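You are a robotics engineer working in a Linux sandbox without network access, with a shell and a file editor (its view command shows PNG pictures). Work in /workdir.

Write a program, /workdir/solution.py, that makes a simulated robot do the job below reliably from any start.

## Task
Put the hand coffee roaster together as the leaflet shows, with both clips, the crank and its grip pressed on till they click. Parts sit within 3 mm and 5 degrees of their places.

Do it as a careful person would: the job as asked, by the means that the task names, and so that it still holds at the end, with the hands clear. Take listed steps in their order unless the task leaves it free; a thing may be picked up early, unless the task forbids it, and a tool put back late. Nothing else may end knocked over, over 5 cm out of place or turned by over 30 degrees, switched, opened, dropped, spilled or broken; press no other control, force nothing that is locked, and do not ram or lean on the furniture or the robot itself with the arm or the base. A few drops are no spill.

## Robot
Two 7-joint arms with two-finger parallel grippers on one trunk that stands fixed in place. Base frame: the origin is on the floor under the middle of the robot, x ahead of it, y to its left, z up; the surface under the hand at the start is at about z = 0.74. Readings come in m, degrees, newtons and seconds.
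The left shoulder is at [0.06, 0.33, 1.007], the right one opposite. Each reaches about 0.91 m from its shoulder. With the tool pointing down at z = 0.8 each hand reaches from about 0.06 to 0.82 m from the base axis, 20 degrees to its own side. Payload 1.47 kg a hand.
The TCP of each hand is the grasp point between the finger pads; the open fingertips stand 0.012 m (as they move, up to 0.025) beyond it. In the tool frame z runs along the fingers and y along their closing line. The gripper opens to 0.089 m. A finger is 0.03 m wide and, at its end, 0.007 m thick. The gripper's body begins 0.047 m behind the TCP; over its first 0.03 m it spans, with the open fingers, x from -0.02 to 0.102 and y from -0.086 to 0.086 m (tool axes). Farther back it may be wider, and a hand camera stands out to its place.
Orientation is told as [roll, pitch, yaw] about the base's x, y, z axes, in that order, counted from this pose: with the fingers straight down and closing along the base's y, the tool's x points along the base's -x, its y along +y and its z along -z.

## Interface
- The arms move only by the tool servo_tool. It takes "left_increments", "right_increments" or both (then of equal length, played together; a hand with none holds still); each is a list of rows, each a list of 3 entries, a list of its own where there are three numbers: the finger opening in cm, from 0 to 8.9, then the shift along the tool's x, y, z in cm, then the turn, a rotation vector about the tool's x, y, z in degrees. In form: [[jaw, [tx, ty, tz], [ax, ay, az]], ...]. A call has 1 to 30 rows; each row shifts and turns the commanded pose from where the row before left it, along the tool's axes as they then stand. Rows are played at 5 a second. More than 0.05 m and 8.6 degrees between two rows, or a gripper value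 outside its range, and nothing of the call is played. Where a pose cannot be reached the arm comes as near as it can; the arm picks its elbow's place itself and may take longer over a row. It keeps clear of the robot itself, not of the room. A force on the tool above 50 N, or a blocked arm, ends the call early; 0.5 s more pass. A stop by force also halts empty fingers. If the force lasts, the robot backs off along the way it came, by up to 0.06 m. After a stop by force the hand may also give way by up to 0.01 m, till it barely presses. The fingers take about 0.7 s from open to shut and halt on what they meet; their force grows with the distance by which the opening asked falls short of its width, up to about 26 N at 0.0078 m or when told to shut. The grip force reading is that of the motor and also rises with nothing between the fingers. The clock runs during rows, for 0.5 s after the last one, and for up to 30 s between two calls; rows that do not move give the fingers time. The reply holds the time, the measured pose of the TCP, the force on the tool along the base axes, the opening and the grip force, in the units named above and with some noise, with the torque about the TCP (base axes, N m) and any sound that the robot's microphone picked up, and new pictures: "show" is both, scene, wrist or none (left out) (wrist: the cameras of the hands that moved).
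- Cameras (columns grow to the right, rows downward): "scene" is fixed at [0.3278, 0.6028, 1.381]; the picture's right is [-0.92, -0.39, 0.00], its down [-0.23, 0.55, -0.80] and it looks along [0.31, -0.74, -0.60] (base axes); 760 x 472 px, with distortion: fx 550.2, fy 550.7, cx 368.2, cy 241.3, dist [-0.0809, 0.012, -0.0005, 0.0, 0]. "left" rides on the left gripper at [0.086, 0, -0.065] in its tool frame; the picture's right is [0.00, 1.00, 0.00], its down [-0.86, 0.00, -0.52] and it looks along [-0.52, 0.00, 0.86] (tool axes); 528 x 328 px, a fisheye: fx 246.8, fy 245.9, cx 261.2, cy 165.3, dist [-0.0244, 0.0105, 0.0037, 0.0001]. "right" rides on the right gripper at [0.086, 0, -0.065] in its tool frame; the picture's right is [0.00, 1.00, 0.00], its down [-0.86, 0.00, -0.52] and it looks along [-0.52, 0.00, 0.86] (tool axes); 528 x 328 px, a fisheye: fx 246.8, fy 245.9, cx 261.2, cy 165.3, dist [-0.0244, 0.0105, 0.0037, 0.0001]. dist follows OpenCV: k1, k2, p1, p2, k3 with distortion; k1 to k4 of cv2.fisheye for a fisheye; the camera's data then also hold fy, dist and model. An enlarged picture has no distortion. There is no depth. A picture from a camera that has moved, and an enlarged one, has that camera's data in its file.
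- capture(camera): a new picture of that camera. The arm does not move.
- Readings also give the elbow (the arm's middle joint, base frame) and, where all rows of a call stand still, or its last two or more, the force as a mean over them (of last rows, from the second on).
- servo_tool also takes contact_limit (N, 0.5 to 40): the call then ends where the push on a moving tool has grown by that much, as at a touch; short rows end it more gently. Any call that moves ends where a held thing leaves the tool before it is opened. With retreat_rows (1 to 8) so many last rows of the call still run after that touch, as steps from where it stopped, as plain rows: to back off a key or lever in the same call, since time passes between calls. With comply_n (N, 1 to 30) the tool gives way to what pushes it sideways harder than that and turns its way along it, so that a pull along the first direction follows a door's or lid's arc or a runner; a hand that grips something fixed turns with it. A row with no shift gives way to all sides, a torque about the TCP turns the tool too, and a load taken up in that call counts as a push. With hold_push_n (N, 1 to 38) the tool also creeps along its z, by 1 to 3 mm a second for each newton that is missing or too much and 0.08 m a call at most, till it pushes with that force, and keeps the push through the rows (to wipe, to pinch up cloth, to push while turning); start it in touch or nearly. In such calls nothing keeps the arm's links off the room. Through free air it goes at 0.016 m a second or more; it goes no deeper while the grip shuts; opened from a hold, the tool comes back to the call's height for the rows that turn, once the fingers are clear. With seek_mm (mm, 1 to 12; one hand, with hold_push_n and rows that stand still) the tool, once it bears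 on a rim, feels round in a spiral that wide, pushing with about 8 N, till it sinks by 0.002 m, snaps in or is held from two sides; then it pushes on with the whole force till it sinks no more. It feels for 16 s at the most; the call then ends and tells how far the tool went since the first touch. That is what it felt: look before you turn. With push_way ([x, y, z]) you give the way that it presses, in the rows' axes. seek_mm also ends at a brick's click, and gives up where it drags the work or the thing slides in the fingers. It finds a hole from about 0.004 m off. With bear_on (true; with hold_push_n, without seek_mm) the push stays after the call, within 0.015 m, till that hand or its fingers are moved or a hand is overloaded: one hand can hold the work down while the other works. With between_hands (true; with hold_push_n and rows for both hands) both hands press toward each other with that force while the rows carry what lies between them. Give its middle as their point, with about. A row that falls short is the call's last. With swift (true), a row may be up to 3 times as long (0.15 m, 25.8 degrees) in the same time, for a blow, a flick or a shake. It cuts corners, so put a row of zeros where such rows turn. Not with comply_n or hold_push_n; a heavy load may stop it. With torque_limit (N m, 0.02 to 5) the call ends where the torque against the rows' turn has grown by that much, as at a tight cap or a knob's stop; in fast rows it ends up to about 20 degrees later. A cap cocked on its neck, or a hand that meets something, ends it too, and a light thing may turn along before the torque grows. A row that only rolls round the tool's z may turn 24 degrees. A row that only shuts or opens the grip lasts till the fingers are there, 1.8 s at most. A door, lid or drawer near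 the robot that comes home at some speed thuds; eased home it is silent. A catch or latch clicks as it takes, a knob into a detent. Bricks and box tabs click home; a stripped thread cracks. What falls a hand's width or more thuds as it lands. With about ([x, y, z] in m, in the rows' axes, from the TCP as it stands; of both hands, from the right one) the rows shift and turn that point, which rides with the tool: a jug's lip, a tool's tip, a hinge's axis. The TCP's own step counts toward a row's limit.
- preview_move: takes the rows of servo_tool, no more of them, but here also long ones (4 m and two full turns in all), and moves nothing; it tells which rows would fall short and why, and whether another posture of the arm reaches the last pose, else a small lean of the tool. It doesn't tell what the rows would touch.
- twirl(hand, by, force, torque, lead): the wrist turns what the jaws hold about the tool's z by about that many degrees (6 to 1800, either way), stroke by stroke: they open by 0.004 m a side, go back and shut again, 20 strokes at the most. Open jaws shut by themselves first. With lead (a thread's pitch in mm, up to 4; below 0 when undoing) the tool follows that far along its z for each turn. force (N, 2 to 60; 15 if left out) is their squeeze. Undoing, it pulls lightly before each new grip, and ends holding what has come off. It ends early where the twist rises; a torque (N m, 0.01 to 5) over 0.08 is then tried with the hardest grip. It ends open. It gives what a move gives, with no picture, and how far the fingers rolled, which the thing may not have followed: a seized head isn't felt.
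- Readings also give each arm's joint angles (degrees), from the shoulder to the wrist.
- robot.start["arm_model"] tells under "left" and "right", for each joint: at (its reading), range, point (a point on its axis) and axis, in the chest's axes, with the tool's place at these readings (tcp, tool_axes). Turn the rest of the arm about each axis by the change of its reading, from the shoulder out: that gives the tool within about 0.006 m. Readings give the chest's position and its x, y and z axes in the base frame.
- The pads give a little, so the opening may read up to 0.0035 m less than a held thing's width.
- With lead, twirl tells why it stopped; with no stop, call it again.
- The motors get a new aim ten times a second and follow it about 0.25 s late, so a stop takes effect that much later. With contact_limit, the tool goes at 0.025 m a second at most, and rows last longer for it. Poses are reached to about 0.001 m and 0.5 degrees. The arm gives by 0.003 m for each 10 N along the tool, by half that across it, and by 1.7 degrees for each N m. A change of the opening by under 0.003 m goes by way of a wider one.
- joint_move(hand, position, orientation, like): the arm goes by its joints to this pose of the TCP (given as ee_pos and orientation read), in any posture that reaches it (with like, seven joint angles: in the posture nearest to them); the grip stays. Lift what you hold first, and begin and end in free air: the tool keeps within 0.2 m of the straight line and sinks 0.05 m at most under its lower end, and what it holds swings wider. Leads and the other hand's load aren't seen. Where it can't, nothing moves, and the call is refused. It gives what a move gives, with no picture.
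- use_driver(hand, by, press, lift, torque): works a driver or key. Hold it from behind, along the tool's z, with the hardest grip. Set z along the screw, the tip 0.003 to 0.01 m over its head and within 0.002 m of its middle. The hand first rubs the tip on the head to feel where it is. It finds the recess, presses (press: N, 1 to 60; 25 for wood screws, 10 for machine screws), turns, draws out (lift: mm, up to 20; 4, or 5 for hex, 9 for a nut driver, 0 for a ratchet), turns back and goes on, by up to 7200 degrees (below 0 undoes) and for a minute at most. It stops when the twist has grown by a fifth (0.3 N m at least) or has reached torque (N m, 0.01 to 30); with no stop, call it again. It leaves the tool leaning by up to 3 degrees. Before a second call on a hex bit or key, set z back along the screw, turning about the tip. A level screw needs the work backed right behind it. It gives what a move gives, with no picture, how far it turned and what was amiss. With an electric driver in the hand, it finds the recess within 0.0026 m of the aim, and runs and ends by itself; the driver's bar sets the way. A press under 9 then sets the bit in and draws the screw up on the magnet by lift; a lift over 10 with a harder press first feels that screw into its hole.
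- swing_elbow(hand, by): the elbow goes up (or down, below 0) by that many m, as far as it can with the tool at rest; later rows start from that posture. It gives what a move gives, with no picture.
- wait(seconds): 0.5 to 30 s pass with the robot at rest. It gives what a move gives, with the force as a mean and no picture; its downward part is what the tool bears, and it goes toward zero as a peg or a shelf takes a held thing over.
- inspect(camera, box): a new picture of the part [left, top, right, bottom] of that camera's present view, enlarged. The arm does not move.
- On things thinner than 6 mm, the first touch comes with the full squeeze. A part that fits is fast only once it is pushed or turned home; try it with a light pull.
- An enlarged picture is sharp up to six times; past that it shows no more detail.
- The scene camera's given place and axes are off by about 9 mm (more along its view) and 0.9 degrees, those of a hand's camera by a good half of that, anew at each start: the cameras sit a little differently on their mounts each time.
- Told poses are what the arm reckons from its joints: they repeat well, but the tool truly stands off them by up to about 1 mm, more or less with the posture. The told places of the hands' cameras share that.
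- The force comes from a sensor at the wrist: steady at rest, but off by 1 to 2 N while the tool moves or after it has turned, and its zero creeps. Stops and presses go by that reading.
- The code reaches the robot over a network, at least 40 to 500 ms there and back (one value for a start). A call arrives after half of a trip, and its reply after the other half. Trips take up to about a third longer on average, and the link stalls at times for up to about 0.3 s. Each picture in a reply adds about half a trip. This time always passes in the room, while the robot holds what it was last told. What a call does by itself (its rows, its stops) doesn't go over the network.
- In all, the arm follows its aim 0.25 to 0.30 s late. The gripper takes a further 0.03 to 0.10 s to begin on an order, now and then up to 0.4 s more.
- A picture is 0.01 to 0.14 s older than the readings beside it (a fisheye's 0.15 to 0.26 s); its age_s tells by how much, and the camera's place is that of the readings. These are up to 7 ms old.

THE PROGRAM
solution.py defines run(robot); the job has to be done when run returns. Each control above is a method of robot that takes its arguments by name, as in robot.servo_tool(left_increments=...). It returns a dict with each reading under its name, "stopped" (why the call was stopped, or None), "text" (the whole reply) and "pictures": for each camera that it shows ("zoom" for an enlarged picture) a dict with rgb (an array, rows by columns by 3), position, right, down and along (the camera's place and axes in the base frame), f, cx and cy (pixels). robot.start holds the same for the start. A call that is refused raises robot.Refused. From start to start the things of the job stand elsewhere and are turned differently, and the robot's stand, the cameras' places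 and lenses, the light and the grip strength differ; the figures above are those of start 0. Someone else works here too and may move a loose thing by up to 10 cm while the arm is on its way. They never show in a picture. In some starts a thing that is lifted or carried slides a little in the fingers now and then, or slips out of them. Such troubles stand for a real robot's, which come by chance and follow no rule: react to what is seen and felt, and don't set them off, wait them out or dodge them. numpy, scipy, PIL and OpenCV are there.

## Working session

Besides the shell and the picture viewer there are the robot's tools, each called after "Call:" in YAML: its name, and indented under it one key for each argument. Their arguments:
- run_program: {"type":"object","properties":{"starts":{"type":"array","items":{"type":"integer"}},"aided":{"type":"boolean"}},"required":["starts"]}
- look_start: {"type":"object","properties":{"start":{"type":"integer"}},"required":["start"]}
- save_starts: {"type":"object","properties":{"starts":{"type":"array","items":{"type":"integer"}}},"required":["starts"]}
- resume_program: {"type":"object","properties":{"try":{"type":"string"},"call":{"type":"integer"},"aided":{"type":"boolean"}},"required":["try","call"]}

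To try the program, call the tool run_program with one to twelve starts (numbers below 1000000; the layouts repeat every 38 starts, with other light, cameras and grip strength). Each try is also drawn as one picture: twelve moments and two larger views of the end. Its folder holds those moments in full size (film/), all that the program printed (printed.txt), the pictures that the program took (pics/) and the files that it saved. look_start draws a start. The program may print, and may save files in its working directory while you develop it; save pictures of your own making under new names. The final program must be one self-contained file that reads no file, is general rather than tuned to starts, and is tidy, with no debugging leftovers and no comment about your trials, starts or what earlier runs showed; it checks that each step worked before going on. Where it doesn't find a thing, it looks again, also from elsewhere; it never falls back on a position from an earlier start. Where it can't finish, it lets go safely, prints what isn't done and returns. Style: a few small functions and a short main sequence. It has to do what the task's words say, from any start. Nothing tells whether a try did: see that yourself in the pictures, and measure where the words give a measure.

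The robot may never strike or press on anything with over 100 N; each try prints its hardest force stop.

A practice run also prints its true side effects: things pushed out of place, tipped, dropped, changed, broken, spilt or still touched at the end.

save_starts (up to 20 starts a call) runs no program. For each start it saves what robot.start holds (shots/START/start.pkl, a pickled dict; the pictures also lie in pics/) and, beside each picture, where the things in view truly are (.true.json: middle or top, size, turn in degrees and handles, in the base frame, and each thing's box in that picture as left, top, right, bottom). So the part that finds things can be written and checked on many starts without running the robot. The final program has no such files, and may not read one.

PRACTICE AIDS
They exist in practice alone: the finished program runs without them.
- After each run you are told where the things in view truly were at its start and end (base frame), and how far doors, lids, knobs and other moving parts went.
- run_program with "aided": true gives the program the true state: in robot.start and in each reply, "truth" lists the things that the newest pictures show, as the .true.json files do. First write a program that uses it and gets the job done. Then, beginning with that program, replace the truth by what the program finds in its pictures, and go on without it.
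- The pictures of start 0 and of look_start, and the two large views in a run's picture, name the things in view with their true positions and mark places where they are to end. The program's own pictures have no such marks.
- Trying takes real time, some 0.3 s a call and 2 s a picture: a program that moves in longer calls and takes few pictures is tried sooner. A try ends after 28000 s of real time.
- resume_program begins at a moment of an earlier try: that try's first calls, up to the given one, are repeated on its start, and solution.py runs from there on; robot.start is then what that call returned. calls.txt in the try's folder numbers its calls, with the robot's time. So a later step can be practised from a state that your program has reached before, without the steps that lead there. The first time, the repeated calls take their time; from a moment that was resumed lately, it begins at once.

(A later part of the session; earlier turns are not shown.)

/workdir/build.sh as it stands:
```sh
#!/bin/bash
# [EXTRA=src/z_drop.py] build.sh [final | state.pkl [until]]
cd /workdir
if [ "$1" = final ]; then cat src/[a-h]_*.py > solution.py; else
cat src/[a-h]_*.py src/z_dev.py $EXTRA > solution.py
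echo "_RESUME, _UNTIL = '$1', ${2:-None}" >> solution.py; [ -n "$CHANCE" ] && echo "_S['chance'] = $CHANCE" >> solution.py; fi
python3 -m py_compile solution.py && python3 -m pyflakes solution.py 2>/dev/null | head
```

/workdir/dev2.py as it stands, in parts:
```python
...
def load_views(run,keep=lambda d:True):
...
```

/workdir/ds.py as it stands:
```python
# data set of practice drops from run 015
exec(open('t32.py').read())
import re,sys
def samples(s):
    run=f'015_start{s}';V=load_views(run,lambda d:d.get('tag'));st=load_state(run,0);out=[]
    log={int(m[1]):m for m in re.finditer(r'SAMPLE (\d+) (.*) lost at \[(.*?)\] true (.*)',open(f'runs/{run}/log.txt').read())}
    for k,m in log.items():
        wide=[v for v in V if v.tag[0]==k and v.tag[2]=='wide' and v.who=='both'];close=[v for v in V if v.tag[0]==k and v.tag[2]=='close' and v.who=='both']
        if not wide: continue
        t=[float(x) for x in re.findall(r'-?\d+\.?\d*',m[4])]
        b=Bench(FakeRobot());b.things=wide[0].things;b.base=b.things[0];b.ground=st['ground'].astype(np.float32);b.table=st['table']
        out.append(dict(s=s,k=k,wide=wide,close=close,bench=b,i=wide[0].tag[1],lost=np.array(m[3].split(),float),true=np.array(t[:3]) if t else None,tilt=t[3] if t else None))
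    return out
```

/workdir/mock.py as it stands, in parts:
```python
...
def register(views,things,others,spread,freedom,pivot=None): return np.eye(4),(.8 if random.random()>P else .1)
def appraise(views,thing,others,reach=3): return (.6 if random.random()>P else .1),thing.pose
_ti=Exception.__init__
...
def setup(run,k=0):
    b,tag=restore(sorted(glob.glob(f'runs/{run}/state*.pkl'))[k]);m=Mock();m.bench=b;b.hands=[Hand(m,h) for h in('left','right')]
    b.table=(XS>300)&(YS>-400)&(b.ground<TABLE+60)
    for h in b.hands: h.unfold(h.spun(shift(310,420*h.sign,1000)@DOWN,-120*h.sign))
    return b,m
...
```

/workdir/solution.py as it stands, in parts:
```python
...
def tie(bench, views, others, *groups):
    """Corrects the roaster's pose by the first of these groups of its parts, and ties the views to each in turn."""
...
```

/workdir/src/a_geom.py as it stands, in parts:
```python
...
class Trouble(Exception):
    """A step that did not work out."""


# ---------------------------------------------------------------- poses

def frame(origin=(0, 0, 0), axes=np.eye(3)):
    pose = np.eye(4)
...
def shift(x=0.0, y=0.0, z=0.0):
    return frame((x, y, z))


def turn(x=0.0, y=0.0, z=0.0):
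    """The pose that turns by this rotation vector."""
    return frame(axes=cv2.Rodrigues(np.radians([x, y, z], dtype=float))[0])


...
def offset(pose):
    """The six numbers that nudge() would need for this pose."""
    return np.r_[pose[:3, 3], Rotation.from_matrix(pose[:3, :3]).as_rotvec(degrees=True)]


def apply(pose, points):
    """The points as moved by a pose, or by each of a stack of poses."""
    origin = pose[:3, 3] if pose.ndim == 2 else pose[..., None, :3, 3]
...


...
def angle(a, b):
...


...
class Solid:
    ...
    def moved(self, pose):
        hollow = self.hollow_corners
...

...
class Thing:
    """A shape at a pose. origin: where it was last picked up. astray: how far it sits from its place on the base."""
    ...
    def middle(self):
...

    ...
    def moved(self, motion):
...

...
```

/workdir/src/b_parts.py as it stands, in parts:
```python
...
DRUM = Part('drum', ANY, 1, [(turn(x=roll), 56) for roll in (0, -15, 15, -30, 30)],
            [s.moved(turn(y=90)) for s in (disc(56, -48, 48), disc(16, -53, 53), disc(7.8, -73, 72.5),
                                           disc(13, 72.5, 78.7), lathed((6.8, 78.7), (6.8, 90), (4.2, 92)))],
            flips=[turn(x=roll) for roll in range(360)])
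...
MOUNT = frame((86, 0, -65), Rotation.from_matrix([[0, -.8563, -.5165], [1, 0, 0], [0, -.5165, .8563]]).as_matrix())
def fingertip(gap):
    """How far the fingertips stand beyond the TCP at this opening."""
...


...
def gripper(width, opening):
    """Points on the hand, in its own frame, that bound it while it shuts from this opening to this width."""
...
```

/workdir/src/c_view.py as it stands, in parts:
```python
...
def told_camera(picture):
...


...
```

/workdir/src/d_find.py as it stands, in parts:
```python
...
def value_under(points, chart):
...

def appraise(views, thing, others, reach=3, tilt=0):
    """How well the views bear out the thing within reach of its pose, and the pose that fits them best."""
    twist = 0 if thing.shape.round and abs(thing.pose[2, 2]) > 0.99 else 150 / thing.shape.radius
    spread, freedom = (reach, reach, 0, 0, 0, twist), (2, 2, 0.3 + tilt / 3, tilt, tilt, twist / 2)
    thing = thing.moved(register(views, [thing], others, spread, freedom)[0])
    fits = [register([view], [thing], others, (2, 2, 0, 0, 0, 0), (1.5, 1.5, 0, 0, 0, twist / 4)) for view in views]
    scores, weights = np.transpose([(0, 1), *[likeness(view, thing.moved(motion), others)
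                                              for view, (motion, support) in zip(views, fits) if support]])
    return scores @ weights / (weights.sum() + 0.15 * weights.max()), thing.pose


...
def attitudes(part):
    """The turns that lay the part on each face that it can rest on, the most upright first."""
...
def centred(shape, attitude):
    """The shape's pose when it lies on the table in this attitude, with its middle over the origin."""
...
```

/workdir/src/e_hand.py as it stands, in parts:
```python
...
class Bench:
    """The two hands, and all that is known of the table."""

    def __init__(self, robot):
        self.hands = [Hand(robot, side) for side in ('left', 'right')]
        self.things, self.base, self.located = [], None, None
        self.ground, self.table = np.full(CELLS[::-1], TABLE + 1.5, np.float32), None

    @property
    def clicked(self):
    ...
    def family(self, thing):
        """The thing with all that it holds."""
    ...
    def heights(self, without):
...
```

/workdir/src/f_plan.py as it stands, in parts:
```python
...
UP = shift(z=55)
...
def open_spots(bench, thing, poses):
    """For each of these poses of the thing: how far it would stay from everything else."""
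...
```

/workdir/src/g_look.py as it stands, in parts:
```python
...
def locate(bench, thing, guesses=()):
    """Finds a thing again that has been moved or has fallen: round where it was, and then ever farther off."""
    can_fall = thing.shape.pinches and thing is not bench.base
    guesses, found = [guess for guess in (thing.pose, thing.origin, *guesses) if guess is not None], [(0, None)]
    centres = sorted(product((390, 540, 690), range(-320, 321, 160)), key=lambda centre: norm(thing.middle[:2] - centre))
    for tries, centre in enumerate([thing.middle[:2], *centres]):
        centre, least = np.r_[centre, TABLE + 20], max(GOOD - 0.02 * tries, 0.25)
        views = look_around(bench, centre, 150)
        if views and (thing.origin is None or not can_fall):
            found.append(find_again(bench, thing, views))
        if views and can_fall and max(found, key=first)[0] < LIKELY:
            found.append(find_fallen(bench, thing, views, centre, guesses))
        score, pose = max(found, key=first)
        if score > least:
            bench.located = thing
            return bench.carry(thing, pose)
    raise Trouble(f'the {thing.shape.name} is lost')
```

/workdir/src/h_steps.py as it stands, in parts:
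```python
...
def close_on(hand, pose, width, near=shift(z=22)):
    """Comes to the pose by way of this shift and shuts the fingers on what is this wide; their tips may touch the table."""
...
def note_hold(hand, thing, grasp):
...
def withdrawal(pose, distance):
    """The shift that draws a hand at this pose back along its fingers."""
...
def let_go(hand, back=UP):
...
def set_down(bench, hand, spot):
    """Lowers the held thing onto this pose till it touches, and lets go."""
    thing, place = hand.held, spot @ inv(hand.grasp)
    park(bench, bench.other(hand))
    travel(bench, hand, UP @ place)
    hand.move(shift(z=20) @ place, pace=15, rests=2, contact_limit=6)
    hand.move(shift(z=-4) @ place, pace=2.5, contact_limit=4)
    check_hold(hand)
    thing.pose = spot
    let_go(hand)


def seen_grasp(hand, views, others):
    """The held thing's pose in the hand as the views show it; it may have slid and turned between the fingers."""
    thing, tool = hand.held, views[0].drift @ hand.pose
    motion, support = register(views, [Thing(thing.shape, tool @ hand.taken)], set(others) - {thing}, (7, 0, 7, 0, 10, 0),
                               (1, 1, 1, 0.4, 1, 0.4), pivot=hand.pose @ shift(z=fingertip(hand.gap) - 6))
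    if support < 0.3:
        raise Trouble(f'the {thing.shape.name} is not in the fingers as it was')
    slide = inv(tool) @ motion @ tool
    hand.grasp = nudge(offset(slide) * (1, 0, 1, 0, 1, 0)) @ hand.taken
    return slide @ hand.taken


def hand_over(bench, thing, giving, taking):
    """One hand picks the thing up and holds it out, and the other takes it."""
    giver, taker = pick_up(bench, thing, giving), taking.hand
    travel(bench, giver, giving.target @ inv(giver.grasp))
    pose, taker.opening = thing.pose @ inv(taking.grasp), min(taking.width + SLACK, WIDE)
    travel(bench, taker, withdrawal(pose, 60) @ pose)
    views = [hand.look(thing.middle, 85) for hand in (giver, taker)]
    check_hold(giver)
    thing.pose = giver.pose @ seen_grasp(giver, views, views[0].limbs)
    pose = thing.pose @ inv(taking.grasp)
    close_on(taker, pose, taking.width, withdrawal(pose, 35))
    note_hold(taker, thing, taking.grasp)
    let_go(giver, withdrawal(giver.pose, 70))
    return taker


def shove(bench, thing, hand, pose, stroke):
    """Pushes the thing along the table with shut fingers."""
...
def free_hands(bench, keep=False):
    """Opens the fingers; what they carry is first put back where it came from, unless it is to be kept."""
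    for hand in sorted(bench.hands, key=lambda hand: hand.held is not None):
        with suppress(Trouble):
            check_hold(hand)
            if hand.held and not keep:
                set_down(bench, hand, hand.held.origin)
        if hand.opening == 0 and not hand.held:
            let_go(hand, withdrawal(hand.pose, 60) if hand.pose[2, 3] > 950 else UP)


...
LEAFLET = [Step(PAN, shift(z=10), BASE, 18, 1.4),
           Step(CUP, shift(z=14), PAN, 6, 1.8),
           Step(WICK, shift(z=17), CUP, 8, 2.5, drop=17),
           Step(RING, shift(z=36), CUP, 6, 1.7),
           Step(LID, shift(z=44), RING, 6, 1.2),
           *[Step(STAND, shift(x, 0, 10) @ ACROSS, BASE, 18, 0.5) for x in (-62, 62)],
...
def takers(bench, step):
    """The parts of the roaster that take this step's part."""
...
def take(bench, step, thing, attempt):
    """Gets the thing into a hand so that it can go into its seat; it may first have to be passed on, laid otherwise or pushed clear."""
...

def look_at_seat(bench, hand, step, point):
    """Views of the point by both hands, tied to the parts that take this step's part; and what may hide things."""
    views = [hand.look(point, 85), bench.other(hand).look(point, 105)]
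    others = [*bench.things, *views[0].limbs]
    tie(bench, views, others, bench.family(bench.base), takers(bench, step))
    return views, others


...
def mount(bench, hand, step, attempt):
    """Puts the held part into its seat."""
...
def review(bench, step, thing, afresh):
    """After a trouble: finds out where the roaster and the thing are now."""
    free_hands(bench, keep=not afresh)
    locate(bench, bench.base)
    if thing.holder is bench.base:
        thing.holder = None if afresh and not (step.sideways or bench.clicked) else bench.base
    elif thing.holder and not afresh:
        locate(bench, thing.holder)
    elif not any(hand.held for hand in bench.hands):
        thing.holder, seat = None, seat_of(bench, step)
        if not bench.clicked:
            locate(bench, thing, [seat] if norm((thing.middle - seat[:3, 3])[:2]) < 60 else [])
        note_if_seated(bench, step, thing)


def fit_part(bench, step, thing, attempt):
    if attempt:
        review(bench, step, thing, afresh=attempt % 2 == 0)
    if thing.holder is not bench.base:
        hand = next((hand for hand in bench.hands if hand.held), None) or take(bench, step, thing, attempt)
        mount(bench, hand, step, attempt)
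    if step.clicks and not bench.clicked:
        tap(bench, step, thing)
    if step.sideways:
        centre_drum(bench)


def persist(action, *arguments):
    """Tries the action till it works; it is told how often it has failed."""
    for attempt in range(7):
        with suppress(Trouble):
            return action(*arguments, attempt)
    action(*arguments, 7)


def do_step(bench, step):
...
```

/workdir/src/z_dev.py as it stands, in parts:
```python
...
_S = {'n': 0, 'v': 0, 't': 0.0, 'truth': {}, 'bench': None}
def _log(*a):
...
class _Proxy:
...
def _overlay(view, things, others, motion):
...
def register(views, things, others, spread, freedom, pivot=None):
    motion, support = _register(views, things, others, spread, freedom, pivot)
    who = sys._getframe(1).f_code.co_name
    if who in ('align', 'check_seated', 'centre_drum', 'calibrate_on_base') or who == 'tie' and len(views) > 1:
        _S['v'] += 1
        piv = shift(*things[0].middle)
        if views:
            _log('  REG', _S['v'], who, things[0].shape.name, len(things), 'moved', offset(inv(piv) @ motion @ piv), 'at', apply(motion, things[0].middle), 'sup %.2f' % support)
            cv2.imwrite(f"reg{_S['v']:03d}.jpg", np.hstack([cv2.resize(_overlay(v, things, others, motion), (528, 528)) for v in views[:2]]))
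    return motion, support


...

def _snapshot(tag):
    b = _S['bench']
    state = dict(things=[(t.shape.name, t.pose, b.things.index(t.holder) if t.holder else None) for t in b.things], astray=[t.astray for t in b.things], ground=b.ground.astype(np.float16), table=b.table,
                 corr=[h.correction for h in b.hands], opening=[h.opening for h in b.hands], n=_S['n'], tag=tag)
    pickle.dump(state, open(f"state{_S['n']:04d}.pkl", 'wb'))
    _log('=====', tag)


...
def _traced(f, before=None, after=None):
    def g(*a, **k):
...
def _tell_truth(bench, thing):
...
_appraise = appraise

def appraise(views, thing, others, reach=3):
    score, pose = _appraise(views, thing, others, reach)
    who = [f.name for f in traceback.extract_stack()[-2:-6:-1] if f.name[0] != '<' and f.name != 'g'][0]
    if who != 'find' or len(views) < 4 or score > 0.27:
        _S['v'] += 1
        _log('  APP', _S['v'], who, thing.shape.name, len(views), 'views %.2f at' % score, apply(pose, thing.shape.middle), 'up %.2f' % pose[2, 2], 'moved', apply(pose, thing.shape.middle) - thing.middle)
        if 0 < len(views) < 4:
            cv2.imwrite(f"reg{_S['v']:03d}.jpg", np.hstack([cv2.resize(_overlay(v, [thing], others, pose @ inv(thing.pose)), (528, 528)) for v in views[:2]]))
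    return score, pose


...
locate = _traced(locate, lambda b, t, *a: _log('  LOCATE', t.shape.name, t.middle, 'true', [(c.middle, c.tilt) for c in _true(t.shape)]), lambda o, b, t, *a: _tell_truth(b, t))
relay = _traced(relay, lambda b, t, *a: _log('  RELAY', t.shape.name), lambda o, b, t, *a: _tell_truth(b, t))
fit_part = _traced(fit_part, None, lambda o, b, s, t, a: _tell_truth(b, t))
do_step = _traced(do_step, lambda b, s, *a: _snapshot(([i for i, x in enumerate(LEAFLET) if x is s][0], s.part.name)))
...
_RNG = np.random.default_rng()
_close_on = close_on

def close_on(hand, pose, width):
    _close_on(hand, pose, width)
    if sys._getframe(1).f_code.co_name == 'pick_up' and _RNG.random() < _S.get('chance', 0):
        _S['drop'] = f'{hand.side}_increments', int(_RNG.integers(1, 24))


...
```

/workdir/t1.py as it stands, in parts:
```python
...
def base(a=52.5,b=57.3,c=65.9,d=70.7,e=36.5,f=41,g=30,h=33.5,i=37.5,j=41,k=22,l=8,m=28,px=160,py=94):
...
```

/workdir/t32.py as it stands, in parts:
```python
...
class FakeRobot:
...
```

```bash
cd /workdir && python3 - <<'EOF'
p='src/h_steps.py';s=open(p).read()
s=s.replace("let_go(hand, withdrawal(hand.pose, 60) if hand.pose[2, 3] > 950 else UP)","let_go(hand)")
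s=s.replace('''    close_on(taker, pose, taking.width, withdrawal(pose, 35))
    note_hold(taker, thing, taking.grasp)
''','''    try:
        close_on(taker, pose, taking.width, withdrawal(pose, 35))
    except Trouble:
        let_go(taker, withdrawal(pose, 70))
        raise
    note_hold(taker, thing, taking.grasp)
''')
s=s.replace('''    """Lowers the held thing onto this pose till it touches, and lets go."""
    thing, place = hand.held, spot @ inv(hand.grasp)
''','''    """Lowers the held thing onto this pose till it touches, or as far as there is room for the hand, and lets go."""
    thing, place = hand.held, spot @ inv(hand.grasp)
    points = apply(place, gripper(hand.width, hand.width))
    place[2, 3] += max((value_under(points, bench.heights(bench.family(thing))) - points[:, 2]).max(), 0)
''')
s=s.replace('''    free_hands(bench, keep=not afresh)
    locate(bench, bench.base)''','''    free_hands(bench, keep=bench.mounting and not afresh)
    locate(bench, bench.base)''')
s=s.replace('''        hand = next((hand for hand in bench.hands if hand.held), None) or take(bench, step, thing, attempt)
        mount(bench, hand, step, attempt)
''','''        if not any(hand.held for hand in bench.hands):
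            bench.mounting = False
            take(bench, step, thing, attempt)
            bench.mounting = True
        if not bench.mounting:
            raise Trouble(f'the {step.part.name} cannot be put back')
        mount(bench, next(hand for hand in bench.hands if hand.held), step, attempt)
''')
s=s.replace('''    let_go(giver, withdrawal(giver.pose, 70))
    return taker
''','''    let_go(giver, withdrawal(giver.pose, 70))
''')
s=s.replace("for attempt in range(7):","for attempt in range(9):").replace("action(*arguments, 7)","action(*arguments, 9)")
open(p,'w').write(s)
p='src/e_hand.py';s=open(p).read()
s=s.replace('''    """The two hands, and all that is known of the table."""''','''    """The two hands, and all that is known of the table. mounting: whether what is held is held right for its seat."""''')
s=s.replace("self.things, self.base, self.located = [], None, None","self.things, self.base, self.located, self.mounting = [], None, None, False")
open(p,'w').write(s)
p='src/z_dev.py';s=open(p).read()
s=s.replace('''def appraise(views, thing, others, reach=3):
    score, pose = _appraise(views, thing, others, reach)''','''def appraise(views, thing, others, reach=3, tilt=0):
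    score, pose = _appraise(views, thing, others, reach, tilt)''')
s=s.replace("    if who != 'find' or len(views) < 4 or score > 0.27:","    if who != 'recognise' and (who != 'find' or len(views) < 4 or score > 0.27):")
s=s.replace("('align', 'check_seated'","('seen_grasp', 'check_seated'")
s=s.replace("relay = _traced(relay, lambda b, t, *a: _log('  RELAY', t.shape.name), lambda o, b, t, *a: _tell_truth(b, t))\n",'''

def _recognised(out, views, shape, others, poses, guesses):
    _S['v'] += 1
    thing = Thing(shape, out[1])
    _log('  RECOGNISED', _S['v'], shape.name, '%.2f' % out[0], thing.middle, 'tilt %.0f' % angle(out[1][:3, 2], np.array([0, 0, 1])), len(guesses), 'guesses')
    cv2.imwrite(f"reg{_S['v']:03d}.jpg", np.hstack([cv2.resize(_overlay(v, [thing], others, np.eye(4)), (528, 528)) for v in views[:2]]))


recognise = _traced(recognise, None, _recognised)
set_down = _traced(set_down, lambda b, h, spot: _log('  SETDOWN', h.held.shape.name, spot[:3, 3], 'tilt %.0f' % angle(spot[:3, 2], np.array([0, 0, 1]))))
hand_over = _traced(hand_over, lambda b, t, g, k: _log('  HANDOVER', t.shape.name, g.hand.side, g.width, k.width), lambda o, b, t, *a: _tell_truth(b, t))
shove = _traced(shove, lambda b, t, h, p, st: _log('  SHOVE', t.shape.name, h.side, p[:3, 3], p[:3, 2], st[:3, 3]))
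''')
s=s.replace("""if sys._getframe(1).f_code.co_name == 'pick_up' and _RNG.random() < _S.get('chance', 0):
""","""if sys._getframe(1).f_code.co_name == 'pick_up' and width not in (56, 82.2) and not _S.get('dropped') and _RNG.random() < _S.get('chance', 0):
        _S['dropped'] = True
""").replace("def close_on(hand, pose, width):\n    _close_on(hand, pose, width)","def close_on(hand, pose, width, *a):\n    _close_on(hand, pose, width, *a)")
s=s.replace("""def _snapshot(tag):
""","""def _snapshot(tag):
    _S['dropped'] = False
""")
open(p,'w').write(s)
p='mock.py';s=open(p).read()
s=s.replace("def appraise(views,thing,others,reach=3): return (.6 if random.random()>P else .1),thing.pose","""def appraise(views,thing,others,reach=3,tilt=0): return (.6 if random.random()>P else .1),thing.pose
def hunt(views,shape,others,heights,allowed,centre,spread):
    A=attitudes(shape);return np.array([shift(*centre[:2])@turn(z=random.random()*360)@centred(shape,random.choice([A[0],*A]))])
def recognise(views,shape,others,poses,guesses): return .6,poses[0]""")
open(p,'w').write(s)
EOF
cat > t72.py <<'EOF'
# mock: every part first lies in a random attitude
exec(open('mock.py').read().split("if __name__")[0])
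for f in ('hand_over','shove','set_down'):
    def w(*a,f=f,g=globals()[f]): print('[',f,end=' ] ',flush=True);return g(*a)
    globals()[f]=w
b,m=setup(sys.argv[1]);t=time.time()
for step in LEAFLET:
    th=min((x for x in b.things if x.shape is step.part and x.holder is not b.base),key=lambda x:x.middle[0])
    if step.part is not DRUM:
        A=attitudes(th.shape);a=random.choice(A[1:]);th.holder=None
        while True:
            th.pose=shift(random.uniform(380,700),random.uniform(-300,300))@turn(z=random.random()*360)@centred(th.shape,a)
            if open_spots(b,th,th.pose[None])[0]>1: break
        print(step.part.name,th.middle.round(),a[2,:3].round(1),end=' ')
    try: do_step(b,step)
    except Trouble: break
    print(m.n,'%.0f'%(time.time()-t),flush=True)
EOF
export OMP_NUM_THREADS=1 OPENBLAS_NUM_THREADS=1; ./build.sh; (timeout 300 python3 t72.py 011_start14 > o1.txt 2>&1 & timeout 300 python3 t72.py 014_start3 > o2.txt 2>&1; wait); cat o1.txt o2.txt
```

```text
chaff pan [660. 298. 769.] [0. 1. 0.] [ hand_over ] 26 4
burner cup [631. -77. 762.] [1.  0.1 0. ] 42 7
wick [389. 254. 756.] [ 0.4 -0.9 -0. ] 57 8
flame ring [ 491. -296.  762.] [ 0.4 -0.9  0. ] [ hand_over ] 82 11
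snuffer lid [479. -99. 750.] [-0.  0. -1.] [ hand_over ] 107 15
stand [ 623. -252.  744.] [0. 1. 0.] 123 17
stand [ 643. -298.  796.] [-0.  0. -1.] [ hand_over ] 148 19
wind shield [522. 196. 766.] [-0.  0. -1.] [ hand_over ] 174 22
wind shield [ 621. -245.  792.] [1. 0. 0.] [ hand_over ] 200 24
bearing block [453. 140. 755.] [1. 0. 0.] 216 26
bearing block [ 537. -273.  755.] [1. 0. 0.] 232 26
247 30
clip [ 483. -256.  748.] [0. 1. 0.] [ set_down ] [ hand_over ] 309 38
clip [445. -51. 748.] [0. 1. 0.] [ hand_over ] 351 41
crank [ 500. -126.  748.] [-0.1  1.  -0.2] [ set_down ] [ set_down ] 439 55
grip [608. 286. 758.] [-0.  0. -1.] [ hand_over ] 482 61
chaff pan [ 392. -111.  791.] [1. 0. 0.] 16 1
burner cup [ 677. -268.  754.] [-0.  0. -1.] [ hand_over ] 41 4
wick [628.  48. 748.] [-0.  0. -1.] [ hand_over ] 65 8
flame ring [596. 141. 762.] [ 0.4 -0.9  0. ] 80 9
snuffer lid [539. 177. 755.] [-0.1 -0.9  0.5] 95 12
stand [615. -77. 796.] [-0.  0. -1.] [ hand_over ] 120 14
stand [477. 280. 772.] [ 1.   0.  -0.2] 137 16
wind shield [420. -90. 792.] [1. 0. 0.] 153 18
wind shield [ 626. -183.  766.] [-0.  0. -1.] [ hand_over ] 178 19
bearing block [682. 197. 747.] [0. 1. 0.] 193 20
bearing block [552. 266. 755.] [1. 0. 0.] 209 22
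224 26
clip [408. 189. 762.] [1. 0. 0.] [ hand_over ] 253 30
clip [526. 134. 749.] [-0.  0. -1.] [ hand_over ] 302 32
crank [603. 194. 749.] [-0.1 -1.  -0. ] [ shove ] [ set_down ] 377 46
grip [ 698. -289.  751.] [-0.5 -0.9  0. ] 430 48
```

```bash
cd /workdir && cat > t73.py <<'EOF'
# held part's registration with and without its own stale copy as an occluder
exec(open('t32.py').read())
import sys
for run in sys.argv[1:]:
    V=load_views(run,lambda d:d['who']=='look_at_seat' and d['held'] is not None);seen=set()
    for a,c in zip(V[::2],V[1::2]):
        th=a.held;k=a.things.index(th)
        if k in seen: continue
        seen.add(k);b=Bench(FakeRobot());b.things=a.things;b.base=b.things[0]
        step=min((s for s in LEAFLET if s.part is th.shape),key=lambda s:norm((b.base.pose@s.seat)[:3,3]-th.middle))
        views=[a,c];others=[*b.things,*a.limbs];tie(b,views,others,b.family(b.base),takers(b,step));hp=told_camera(a.picture)@inv(MOUNT);row=''
        for o in (others,set(others)-{th}):
            m,s=register(views,[th.moved(a.drift)],o,(7,0,7,0,10,0),(1,1,1,.4,1,.4),pivot=hp@shift(z=fingertip(a.gap)-6))
            tip=a.drift@th.pose;row+=f" | {s:.2f} {offset(inv(tip)@m@tip).round(1)}"
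        print(run[-2:],th.shape.name[:6],row,flush=True)
EOF
export OMP_NUM_THREADS=1 OPENBLAS_NUM_THREADS=1; (timeout 300 python3 t73.py 014_start1 014_start7 > o1.txt 2>&1 & timeout 300 python3 t73.py 014_start3 014_start8 > o2.txt 2>&1; wait); cat o1.txt o2.txt | sed 's/  */ /g'
```

```text
t1 chaff | 0.51 [ 0.6 0.3 0.3 -0.1 -0.2 0.2] | 0.43 [ 0.3 0.3 0.1 -0.1 -0.2 0.1]
t1 burner | 0.46 [-0.6 -1.1 -1.1 -0.4 0. -0. ] | 0.45 [-0.6 -1.2 -1.2 -0.4 0. -0. ]
t1 wick | 0.43 [ 0.9 0.1 -0.9 -0.1 -0.1 0. ] | 0.43 [ 0.9 0.1 -0.9 -0.1 -0.1 0. ]
t1 flame | 0.33 [-1.1 -0.9 -1. -1.2 1.3 0. ] | 0.34 [-0.2 0. -0.2 0.1 -0. 0. ]
t1 snuffe | 0.39 [ 0.3 -0.3 -0.9 -0. -0.1 0. ] | 0.39 [ 0.3 -0.3 -0.9 -0. -0.1 0. ]
t1 stand | 0.50 [ 0.4 -0.3 -0.3 0.1 -0.2 -0.1] | 0.46 [ 0.5 -0.3 -0.1 0.1 -0.2 0. ]
t1 stand | 0.54 [ 0. -1.2 0.6 -0.1 0.1 -0. ] | 0.50 [-0.1 -0.6 0.6 0.2 0.2 0.1]
t1 wind s | 0.42 [ 2. 0.2 -0.4 0.3 3.3 -0.1] | 0.56 [ 2.1 -0.7 -4.2 -0.6 2.9 0.3]
t1 wind s | 0.62 [-3.7 0. 2.9 -0.1 3.5 -0.1] | 0.52 [-1.5 -0.1 0.5 -0.1 0.3 -0.2]
t1 bearin | 0.51 [-0.6 0.3 0.1 -0.1 -0.5 -0.1] | 0.50 [-0.6 0.3 0.1 -0. -0.5 -0. ]
t1 bearin | 0.43 [ 0.5 -0.3 -2.7 0.1 -10. -0. ] | 0.45 [ 0.2 -0.1 0.2 0.1 0. -0.1]
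t1 drum | 0.38 [ 0.2 -0.2 0.3 0. 0.1 -0.1] | 0.38 [ 0.1 -0.2 0.5 -0. 0.1 -0.1]
t1 clip | 0.49 [-0.1 0.3 -0.4 2.3 -0.1 -0.1] | 0.46 [ 0.1 -1.9 -2.8 2. -0.1 -0.1]
t1 clip | 0.41 [-0.3 -0.7 -0.5 0.6 -0. -0. ] | 0.41 [-0.3 -0.7 -0.5 0.6 -0. -0. ]
t1 crank | 0.43 [-0.1 0. -9.7 -0. 0. 0.1] | 0.39 [ 0.2 -0.1 -8.6 -0.2 -3.8 0.2]
t1 grip | 0.44 [-1.7 0.4 0.1 0.1 0.1 -0. ] | 0.29 [-0.9 0.3 -0.9 0.9 3. 0. ]
t7 chaff | 0.52 [ 1.4 0.7 -0.3 0.2 0.2 0.1] | 0.36 [ 0.7 0.7 -0.2 0. 0.2 0.2]
t7 burner | 0.52 [ 0. -2.3 -0.5 -2. 0.1 -0. ] | 0.45 [ 0.1 -2.1 -0.9 -1.2 -0. -0. ]
t7 wick | 0.33 [-6.7 7. -4.7 5.1 5.1 -0. ] | 0.28 [-6.7 7. -4.4 5.1 5. -0. ]
t7 flame | 0.28 [ 1.9 1.6 -2.2 7.1 -7.1 0. ] | 0.31 [ 1.9 1.5 1.7 1.9 -1.9 0. ]
t7 snuffe | 0.47 [ 0.2 0.2 -0.7 -1.2 -2.1 0. ] | 0.46 [ 1. -0.2 -1.7 -1.5 -2.6 0. ]
t7 stand | 0.46 [ 0.2 0.5 -0.1 -0.4 0.2 0.1] | 0.45 [ 0.2 0.5 -0.1 -0.4 0.2 0.1]
t7 stand | 0.76 [0.1 0.9 0.3 0.3 0.2 0. ] | 0.68 [ 0.2 0.9 -0.1 0.1 0.2 0.1]
t7 wind s | 0.56 [-6.1 0. 0. -0. 0.5 -0.2] | 0.43 [-4.9 0.2 1. 0.1 0.6 0.2]
t7 wind s | 0.65 [-1.4 0. -5.6 -0.2 -0.9 0.3] | 0.54 [-1.3 -0.1 -5.8 -0. -1.1 0.5]
t7 bearin | 0.69 [-0.4 0.4 0.2 -0.1 2.5 -0. ] | 0.62 [ 0.3 0.4 0.9 -0.1 -0.3 -0.1]
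t7 bearin | 0.53 [-4.1 -0.1 -3. -0. 0.2 -0. ] | 0.56 [-4.1 -0.1 -2.9 -0.1 0.2 -0.1]
t7 drum | 0.45 [-0.6 -0.3 1.4 -0. 0.5 -0.1] | 0.43 [-0.6 -0.3 1.5 -0. 0.5 -0.1]
t7 clip | 0.80 [-0.2 0. 0.2 0. -0.1 -0.1] | 0.59 [-0.2 -0.1 0.1 -0.2 -0.2 -0.2]
t7 clip | 0.36 [-0.2 2.8 -5.9 9.8 0. 0. ] | 0.39 [-0.2 0.4 0.4 1.4 0.1 0.1]
t7 crank | 0.42 [-7.2 -0.3 -7.3 -0. 3.7 0.1] | 0.39 [-7.1 -0.3 -7.3 -0. 3.7 0.1]
t3 chaff | 0.37 [ 0.2 -0.4 -0.7 -0. -0.2 0. ] | 0.37 [ 0.2 -0.3 -0.7 0.1 -0.2 0. ]
t3 burner | 0.38 [ 0.4 -0.7 0.9 -1.9 -0.1 0. ] | 0.41 [ 0.5 -0.4 -0.2 -0.1 -0. 0. ]
t3 wick | 0.27 [ 0.2 10.1 -6.9 9.7 -0. 0. ] | 0.33 [ 0.8 -0. 0.1 -0.2 -0.1 -0. ]
t3 flame | 0.34 [ 0. -0.2 -0.8 0.1 -0.3 -0. ] | 0.34 [ 0. -0.2 -0.9 0.2 -0.4 -0. ]
t3 snuffe | 0.35 [-5. -1. -4.6 -0. 4.9 0. ] | 0.26 [-5.8 -0.9 -4.5 0. 6.4 0. ]
t3 stand | 0.61 [-0.5 -0. 5.4 -0. 2.6 0. ] | 0.51 [-1.5 -0.3 6.4 -0.1 2.6 0.1]
t3 stand | 0.59 [ 3.2 -0. 1.1 0.3 -0.8 0.1] | 0.57 [ 0.3 -0.5 1.4 0.1 0.6 0.1]
t3 wind s | 0.59 [ 8.4 0.1 -5.5 -0.1 -2.6 0. ] | 0.49 [ 8.5 -0.2 -5.2 -0.1 -5.9 -0.1]
t3 wind s | 0.51 [ 2.2 -0. -1.6 0.1 -2.3 0.1] | 0.52 [ 0.7 -0.3 -3.7 -0.1 1.6 -0. ]
t3 bearin | 0.70 [-0.4 -0.2 1. 0. 0. 0. ] | 0.68 [-1. -0.5 0.8 -0. -0.2 0. ]
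t3 bearin | 0.43 [-0. -0.2 0.8 -0.1 0.3 -0.1] | 0.42 [-0.3 -0.2 1.2 -0.1 -0. -0.1]
t3 drum | 0.71 [ 0.1 0.1 -0.3 -0. -0.1 -0.1] | 0.72 [ 0.1 0.1 -0.3 -0. -0.1 -0.1]
t3 clip | 0.64 [-0.1 -1.3 0.3 -0.1 -0. 0. ] | 0.61 [-0.2 -0.7 0.1 1.5 -0. 0. ]
t3 clip | 0.61 [ 0.4 -2. -2.6 -0.7 0.1 0.1] | 0.52 [ -0.1 -1.5 -5.3 -10.1 0. 0. ]
t3 crank | 0.55 [ 4.4 0.1 -4.2 -0. 1.9 -0. ] | 0.57 [ 1. 0.4 -1.8 -0. 1.5 0.1]
t8 chaff | 0.39 [-1.2 -0.7 -2.2 0. -1.3 -0.1] | 0.39 [-1.1 -0.7 -2.5 0. -1.6 -0.1]
t8 burner | 0.43 [ 0.1 0.1 -0.3 -0.4 -0.1 0. ] | 0.43 [ 0.1 0.2 -0.3 -0.4 -0.1 0. ]
t8 wick | 0.34 [ 4. 3. -5.2 3.6 -3.7 -0. ] | 0.31 [ 3.3 2.8 -4.3 1.4 -1.6 -0. ]
t8 flame | 0.31 [-1.4 1.3 -2.9 6.6 6.6 0. ] | 0.31 [-0.3 -0.1 -0.2 0.1 0.1 0. ]
t8 snuffe | 0.43 [-5.9 -5.6 -5.7 -4.7 4.7 0. ] | 0.43 [-5.9 -5.5 -5.7 -4.7 4.7 0. ]
t8 stand | 0.49 [-0.6 0.7 -0.2 0.6 -0.2 -0.1] | 0.49 [-0.6 0.7 -0.2 0.6 -0.2 -0.1]
t8 stand | 0.64 [-1.4 0.5 0.2 0.2 0.4 0.1] | 0.59 [-3.1 0.6 -0.3 0.2 0.6 -0. ]
t8 wind s | 0.48 [ 5.3 -0.1 -4. -0.1 0.7 -0.2] | 0.53 [ 0.3 -0.1 -4.9 -0.2 2.7 -0. ]
t8 wind s | 0.64 [-1.3 0. -1.5 0.1 -1.4 -0.1] | 0.47 [-9.6 -0.2 -6.1 -0.2 4.9 -0.3]
t8 bearin | 0.48 [-0.9 0.1 0.2 -0.1 -0. -0.1] | 0.44 [-0.8 0. 0.8 -0.1 -0.4 -0.1]
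t8 bearin | 0.36 [-0.2 0.3 5.3 0. 9.9 0.1] | 0.45 [-0. 0.7 0.7 -0.1 -0.1 -0.1]
t8 drum | 0.41 [ 0.1 0. -2. 0. 0.2 0. ] | 0.40 [ 0.2 0.1 -2.1 0. 0.2 0.1]
t8 clip | 0.47 [-0.4 -0.6 0.8 0.2 0.1 -0.1] | 0.29 [ -0.3 -4. -5. -10.7 0.1 -0. ]
t8 clip | 0.41 [ -0.2 -4.3 -3.1 -10.6 0.1 0. ] | 0.43 [-0. -1.2 -1.9 -1.8 -0. -0.1]
t8 crank | 0.35 [ 0.9 0. -0.8 0. 1.6 -0.5] | 0.37 [-0.4 0.2 -0.1 0.1 1.8 -0.7]
t8 grip | 0.44 [ 4.5 0.1 -2.5 -0. 1.7 -0. ] | 0.28 [ 0.1 0.1 -0.4 0. 2.7 -0. ]
```

```bash
cd /workdir && sed -i "s/ and d\['held'\] is not None//; s/        th=a.held;k=/        if a.held is None: continue\n        th=a.held;k=/" t73.py && export OMP_NUM_THREADS=1 OPENBLAS_NUM_THREADS=1; (timeout 300 python3 t73.py 014_start1 014_start7 > o1.txt 2>&1 & timeout 300 python3 t73.py 014_start3 014_start8 > o2.txt 2>&1; wait); cat o1.txt o2.txt | sed 's/  */ /g'
```

```text
t1 chaff | 0.64 [0.5 0.2 0.6 0.1 0.2 0.2] | 0.60 [0.6 0.3 0.5 0. 0.1 0.2]
t1 burner | 0.70 [-0.6 0. -0.3 0.3 0.1 0. ] | 0.68 [-0.5 -0. -0.3 0.2 0. 0. ]
t1 wick | 0.59 [ 0.3 0.5 -0.1 -0. -0.2 0. ] | 0.59 [ 0.3 0.5 -0.1 -0. -0.2 0. ]
t1 flame | 0.56 [0.1 0.3 0.3 0.1 0.1 0. ] | 0.57 [0.1 0.3 0.3 0.1 0.1 0. ]
t1 snuffe | 0.51 [-0.1 -0. 0.5 -1.2 -2.1 0. ] | 0.50 [-0.1 -0. 0.5 -1.2 -2.1 0. ]
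t1 stand | 0.74 [ 0.4 -1.3 0.3 -0.2 -0.2 -0.1] | 0.71 [ 0.4 -0.7 0.8 0.3 -0.1 -0.1]
t1 stand | 0.80 [ 0.2 -1.2 2.9 0.7 -0. -0.1] | 0.68 [-0.2 -0.7 2.2 0.7 0.2 -0.3]
t1 wind s | 0.66 [ 1. -0.8 1.7 -0.2 0. -0.1] | 0.58 [ 0.3 -0.9 1.2 -0.5 0.1 0.1]
t1 wind s | 0.69 [-0.4 0. 1.8 -0.2 -0.1 0.1] | 0.63 [-0.5 0. 1.6 -0.2 -0.1 0.1]
t1 bearin | 0.66 [0.8 0.4 1.5 0.1 1.8 0. ] | 0.67 [ 0.1 0.4 0.8 0.1 -0.6 -0.1]
t1 bearin | 0.72 [ 0.3 -0. 1.1 0. -0.3 -0.1] | 0.66 [ 0.4 -0. 0.8 0. -0.6 -0.1]
t1 drum | 0.71 [ 0.3 -0.1 0.1 -0. 0.2 -0.1] | 0.69 [ 0.1 -0.2 0.2 -0. 0.2 -0.1]
t1 clip | 0.56 [-0.2 1. 0.9 0.8 -0.1 -0.1] | 0.63 [-0.1 0.4 0. 1.1 -0.1 -0.1]
t1 clip | 0.82 [-0.2 0.4 0.3 2. 0. -0. ] | 0.73 [-0.1 0.1 0.6 0.4 0. -0.1]
t1 crank | 0.69 [-0.3 -0.1 1. -0.1 1.3 0.1] | 0.64 [-0. -0.1 1. 0. 0.3 0.1]
t1 grip | 0.50 [-3.2 0.9 -0.1 1.3 5.4 0. ] | 0.42 [-0.4 0.5 -0.8 -0. 0. 0. ]
t7 chaff | 0.60 [-0.4 0.5 1. 0.1 1.2 -0.3] | 0.50 [-0.5 0.5 0.3 -0. 0.1 -0.2]
t7 burner | 0.57 [ 0. -0.7 1.6 -1.8 -0.1 0. ] | 0.53 [ 0.2 -0.2 0.3 -0.3 -0. 0. ]
t7 wick | 0.58 [ 0.2 0.1 0. -0.2 -0.3 -0. ] | 0.62 [ 0.2 0.1 -0.1 -0.1 -0.2 -0. ]
t7 flame | 0.49 [ 1. 0.5 0.2 1.8 -1.8 0. ] | 0.49 [ 1.4 0.8 1. 1.5 -1.6 0. ]
t7 snuffe | 0.58 [-1.2 1. 0.9 0.1 0. -0. ] | 0.55 [-2.1 1.4 0.9 1.1 1.9 0. ]
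t7 stand | 0.73 [ 0.2 0.4 1. -0.2 0.1 0.1] | 0.71 [ 0.2 0.4 0.9 -0.2 0.2 0.1]
t7 stand | 0.68 [-0. 0.9 1.8 0.5 0.3 -0.2] | 0.69 [-0. 0.9 1.8 0.5 0.3 -0.2]
t7 wind s | 0.77 [-1.2 -0.5 0.1 0. 0.5 -0.1] | 0.67 [-0.9 -0.1 0.2 -0.1 0.2 0.4]
t7 wind s | 0.71 [-0.2 0.3 0.2 0.4 -0.4 0.5] | 0.71 [-0.2 0.3 0.2 0.4 -0.4 0.5]
t7 bearin | 0.59 [ 0.9 0.2 1.1 -0.1 -0.2 0.1] | 0.59 [ 1.6 0.2 1.3 -0.1 -0.6 0. ]
t7 bearin | 0.67 [ 0.6 0.1 0.8 0. -0.2 0. ] | 0.64 [ 1. 0.1 0.8 0. -1.8 0. ]
t7 drum | 0.58 [-0.2 0.2 0.6 -0. 0.3 -0. ] | 0.53 [-0.5 -0.1 0.7 0. 0.5 -0.1]
t7 clip | 0.74 [-0.1 0.1 -0.1 -0. -0.2 -0.1] | 0.58 [-0.1 0.1 -0. -0.2 -0.3 -0.2]
t7 clip | 0.69 [-0.1 0. 0.5 -0.4 0.1 0. ] | 0.71 [-0. -0.2 0.8 -1.4 0.2 0.1]
t7 crank | 0.61 [ 0.5 0.4 -0.6 0. 0.2 0.1] | 0.62 [ 0.6 0.4 -0.5 0.1 0.2 0. ]
t7 grip | 0.39 [-0.9 0.4 1.5 0.1 0.4 0. ] | 0.39 [-1.3 0.6 1.4 0.4 1.8 -0. ]
t3 chaff | 0.54 [-0. -0.2 -1.1 0.4 0.1 0.1] | 0.53 [-0.1 -0.2 -1.1 0.4 0.2 0.1]
t3 burner | 0.62 [ 0.4 0.2 0.6 -0.2 -0.1 0. ] | 0.66 [ 0.4 0.3 0.3 0.2 -0.2 0. ]
t3 wick | 0.55 [ 0.7 0.2 0.9 -1.9 -0.1 -0. ] | 0.63 [ 0.6 1. 1.1 2.3 -0.1 -0. ]
t3 flame | 0.57 [ 0.1 -0.2 -0.8 -0.1 -0. -0. ] | 0.53 [ 0. -0.2 -0.8 -0. -0.2 -0. ]
t3 snuffe | 0.47 [ 1. -0.2 1.2 0. 0. 0. ] | 0.52 [ 0.2 -0.2 1.4 -0. 2.6 0. ]
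t3 stand | 0.81 [-1.4 -0.5 1.6 0.2 0.6 0.1] | 0.77 [-1.5 -0.5 1.4 0.2 0.6 0.1]
t3 stand | 0.76 [ 0.6 -0.8 1. -0.1 0.2 0.1] | 0.76 [ 0.6 -0.8 1. -0.1 0.2 0.1]
t3 wind s | 0.75 [-0.8 -1.2 0.4 -0.2 0.5 0. ] | 0.69 [-1. -0.9 0.4 -0.1 0.5 0.2]
t3 wind s | 0.63 [-1.5 -0.5 0. 0.1 0.2 0. ] | 0.63 [-1.4 -0.6 -0.1 0. 0.3 0. ]
t3 bearin | 0.62 [-0.1 0. -0.3 0. -0. -0.1] | 0.61 [-0.3 0. -0.4 0. 0.1 -0.2]
t3 bearin | 0.63 [-1.1 -0.5 -0.9 -0.1 0.5 -0.1] | 0.62 [-1.1 -0.5 -0.9 -0.1 0.4 -0.2]
t3 drum | 0.65 [ 0.4 0. -0.7 0. -0.3 -0.1] | 0.65 [ 0.1 0. -0.6 0. -0.2 -0.1]
t3 clip | 0.73 [-0.2 -0.1 -0.9 -2. -0. 0. ] | 0.74 [-0.3 -0.3 -0.3 0.5 -0. 0.1]
t3 clip | 0.65 [-0.4 -0.4 -0.3 -1.5 0. 0.1] | 0.65 [-0. -0.9 -0.7 -0.3 -0.1 -0. ]
t3 crank | 0.56 [ 2.4 -0. -2.6 -0.1 1.6 -0. ] | 0.58 [ 1.6 0. -2.2 -0.1 1.1 -0. ]
t3 grip | 0.47 [-0.2 0. -0.2 0.1 0.4 -0. ] | 0.40 [-0.3 0. -0.3 0.1 0.4 -0. ]
t8 chaff | 0.65 [-1.8 -0.3 -3.3 0. -1. -0.1] | 0.56 [-1.8 -0.4 -3.5 0.1 -1.2 0.1]
t8 burner | 0.57 [ 0.2 0.2 -0. -0.4 -0. -0. ] | 0.66 [ 0.1 0.4 -0.1 -0.2 -0.2 0. ]
t8 wick | 0.78 [ 0.1 0.2 -0.7 -0.3 0.3 -0. ] | 0.76 [ 0.1 0.2 -0.6 -0.2 0.2 -0. ]
t8 flame | 0.49 [-0.8 0.5 -0.1 1.8 1.7 0. ] | 0.54 [-0.1 -0.2 -0.6 -0.2 -0.1 -0. ]
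t8 snuffe | 0.53 [ 0.1 -0.1 1.1 0.1 -0.1 0. ] | 0.54 [-0.1 0.5 0.9 -0.3 0.3 0. ]
t8 stand | 0.79 [-0.6 0.8 -0.3 0.6 -0.1 -0.2] | 0.76 [-0.6 0.8 -0.3 0.6 -0.1 -0.3]
t8 stand | 0.73 [-1.7 -0.1 -0.1 0.1 0.3 0.1] | 0.74 [-1.4 -0.1 -0.1 0.1 0. 0.1]
t8 wind s | 0.77 [-0.1 -0.6 -0.2 -0.2 -0.1 0. ] | 0.70 [-0.3 -0.6 -0.3 -0.3 0.1 -0. ]
t8 wind s | 0.61 [ 6.6 0.1 -0.6 0.1 0.7 0.1] | 0.64 [-0.9 0.1 -0.8 0.1 0.2 -0.5]
t8 bearin | 0.66 [-0.9 -0. 0.8 -0.1 -1.7 -0. ] | 0.63 [-1.4 0. -0. -0.1 0.5 -0.1]
t8 bearin | 0.70 [ 0. 0.8 0.7 -0.1 0.1 -0. ] | 0.66 [ 0. 0.7 0.7 -0.1 -0.1 -0. ]
t8 drum | 0.65 [ 0.2 0. -2.2 -0. 0.2 0. ] | 0.64 [ 0.3 0.1 -2.4 0. 0.2 0. ]
t8 clip | 0.60 [-0.7 1.4 -1.6 0.4 0.1 -0.1] | 0.60 [-0.7 1.4 -1.6 0.4 0.1 -0.1]
t8 clip | 0.63 [-0.1 -0.4 -0.8 -0.3 0.1 0.1] | 0.63 [-0. -0.4 -0.8 -0.2 0.1 0.1]
t8 crank | 0.54 [ 1.2 -0.1 -1.4 0.1 1.9 -0.3] | 0.54 [ 1.5 0. -1.6 0.1 0.6 -0.6]
t8 grip | 0.52 [ 0.8 -0.1 -0.3 0.1 0.4 0. ] | 0.36 [ 0.5 -0.2 -0.5 -0. 2. 0. ]
```

```bash
cd /workdir && python3 - <<'EOF'
p='src/a_geom.py';s=open(p).read()
s=s.replace('''    """A step that did not work out."""
''','''    """A step that did not work out."""


class Lost(Trouble):
    """A thing that is nowhere on the table."""
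''')
open(p,'w').write(s)
p='src/g_look.py';s=open(p).read()
s=s.replace("raise Trouble(f'the {thing.shape.name} is lost')","raise Lost(f'the {thing.shape.name} is lost')")
open(p,'w').write(s)
p='src/h_steps.py';s=open(p).read()
s=s.replace('''    for attempt in range(9):
        with suppress(Trouble):
            return action(*arguments, attempt)
    action(*arguments, 9)
''','''    for attempt in range(10):
        try:
            return action(*arguments, attempt)
        except Trouble as trouble:
            if attempt == 9 or isinstance(trouble, Lost):
                raise
''').replace('''    if support < 0.3:
        raise Trouble(f'the {thing.shape.name} is not in the fingers''','''    if support < 0.27:
        raise Trouble(f'the {thing.shape.name} is not in the fingers''')
open(p,'w').write(s)
EOF
cat > t74.py <<'EOF'
# real vision of locate() on one logged drop, with look_around replaced by the logged views
exec(open('ds.py').read())
for s,k in ((12,14),(2,8),(0,12)):
    d=[d for d in samples(s) if d['k']==k][0];b=d['bench'];th=b.things[d['i']]
    look_around=lambda b,p,r: d['wide'] if r==150 else d['close']
    th.origin=shift(600,100,740);t=time.time();locate(b,th);print(th.shape.name,th.middle,d['true'],d['tilt'],angle(th.pose[:3,2],np.array([0,0,1])),time.time()-t,th.pose.dtype)
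    th.origin=None;t=time.time();locate(b,th);print(th.middle,time.time()-t)
EOF
export OMP_NUM_THREADS=1 OPENBLAS_NUM_THREADS=1; (timeout 300 python3 t74.py > o1.txt 2>&1 & timeout 300 python3 mock.py 0.1 011_start14 > o2.txt 2>&1; wait); cat o1.txt; tail -c 1500 o2.txt; CHANCE=0.3 ./build.sh; cp -r src old/src_016
```

```text
crank [ 536.36 -157.61  749.72] [ 537. -158.  749.] 90.0 89.86870109256834 18.95771884918213 float64
[ 536.49 -157.75  749.77] 0.2207655906677246
wind shield [637.4  133.13 743.07] [638. 132. 741.] 90.0 88.70903639020689 14.558840036392212 float64
[637.76 132.98 742.64] 0.2437446117401123
clip [552.02  77.48 750.42] [552.  77. 749.] 180.0 179.02403223869675 14.95037317276001 float64
[552.19  77.3  750.38] 0.4602329730987549
   T: the roaster is not where it was
chaff pan 24 3;    T: the burner cup is not where it was
burner cup 48 7; wick 63 9;    T: the roaster is not where it was
flame ring 87 12;    T: the snuffer lid is not in the fingers as it was
   T: the roaster is not where it was
snuffer lid 136 18;    T: the roaster is not where it was
stand 161 20;    T: the stand is not in the fingers as it was
   T: the stand is not in the fingers as it was
   T: the fingers do not get at the stand
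   T: the stand is not in the fingers as it was
   T: the roaster is not where it was
stand 269 30; wind shield 284 32; wind shield 300 34;    T: the bearing block is not where it was
bearing block 322 35; bearing block 337 36; drum 354 40;    T: the clip is not in the fingers as it was
clip 382 41; clip 401 42; crank 445 46; grip 500 49; 
```

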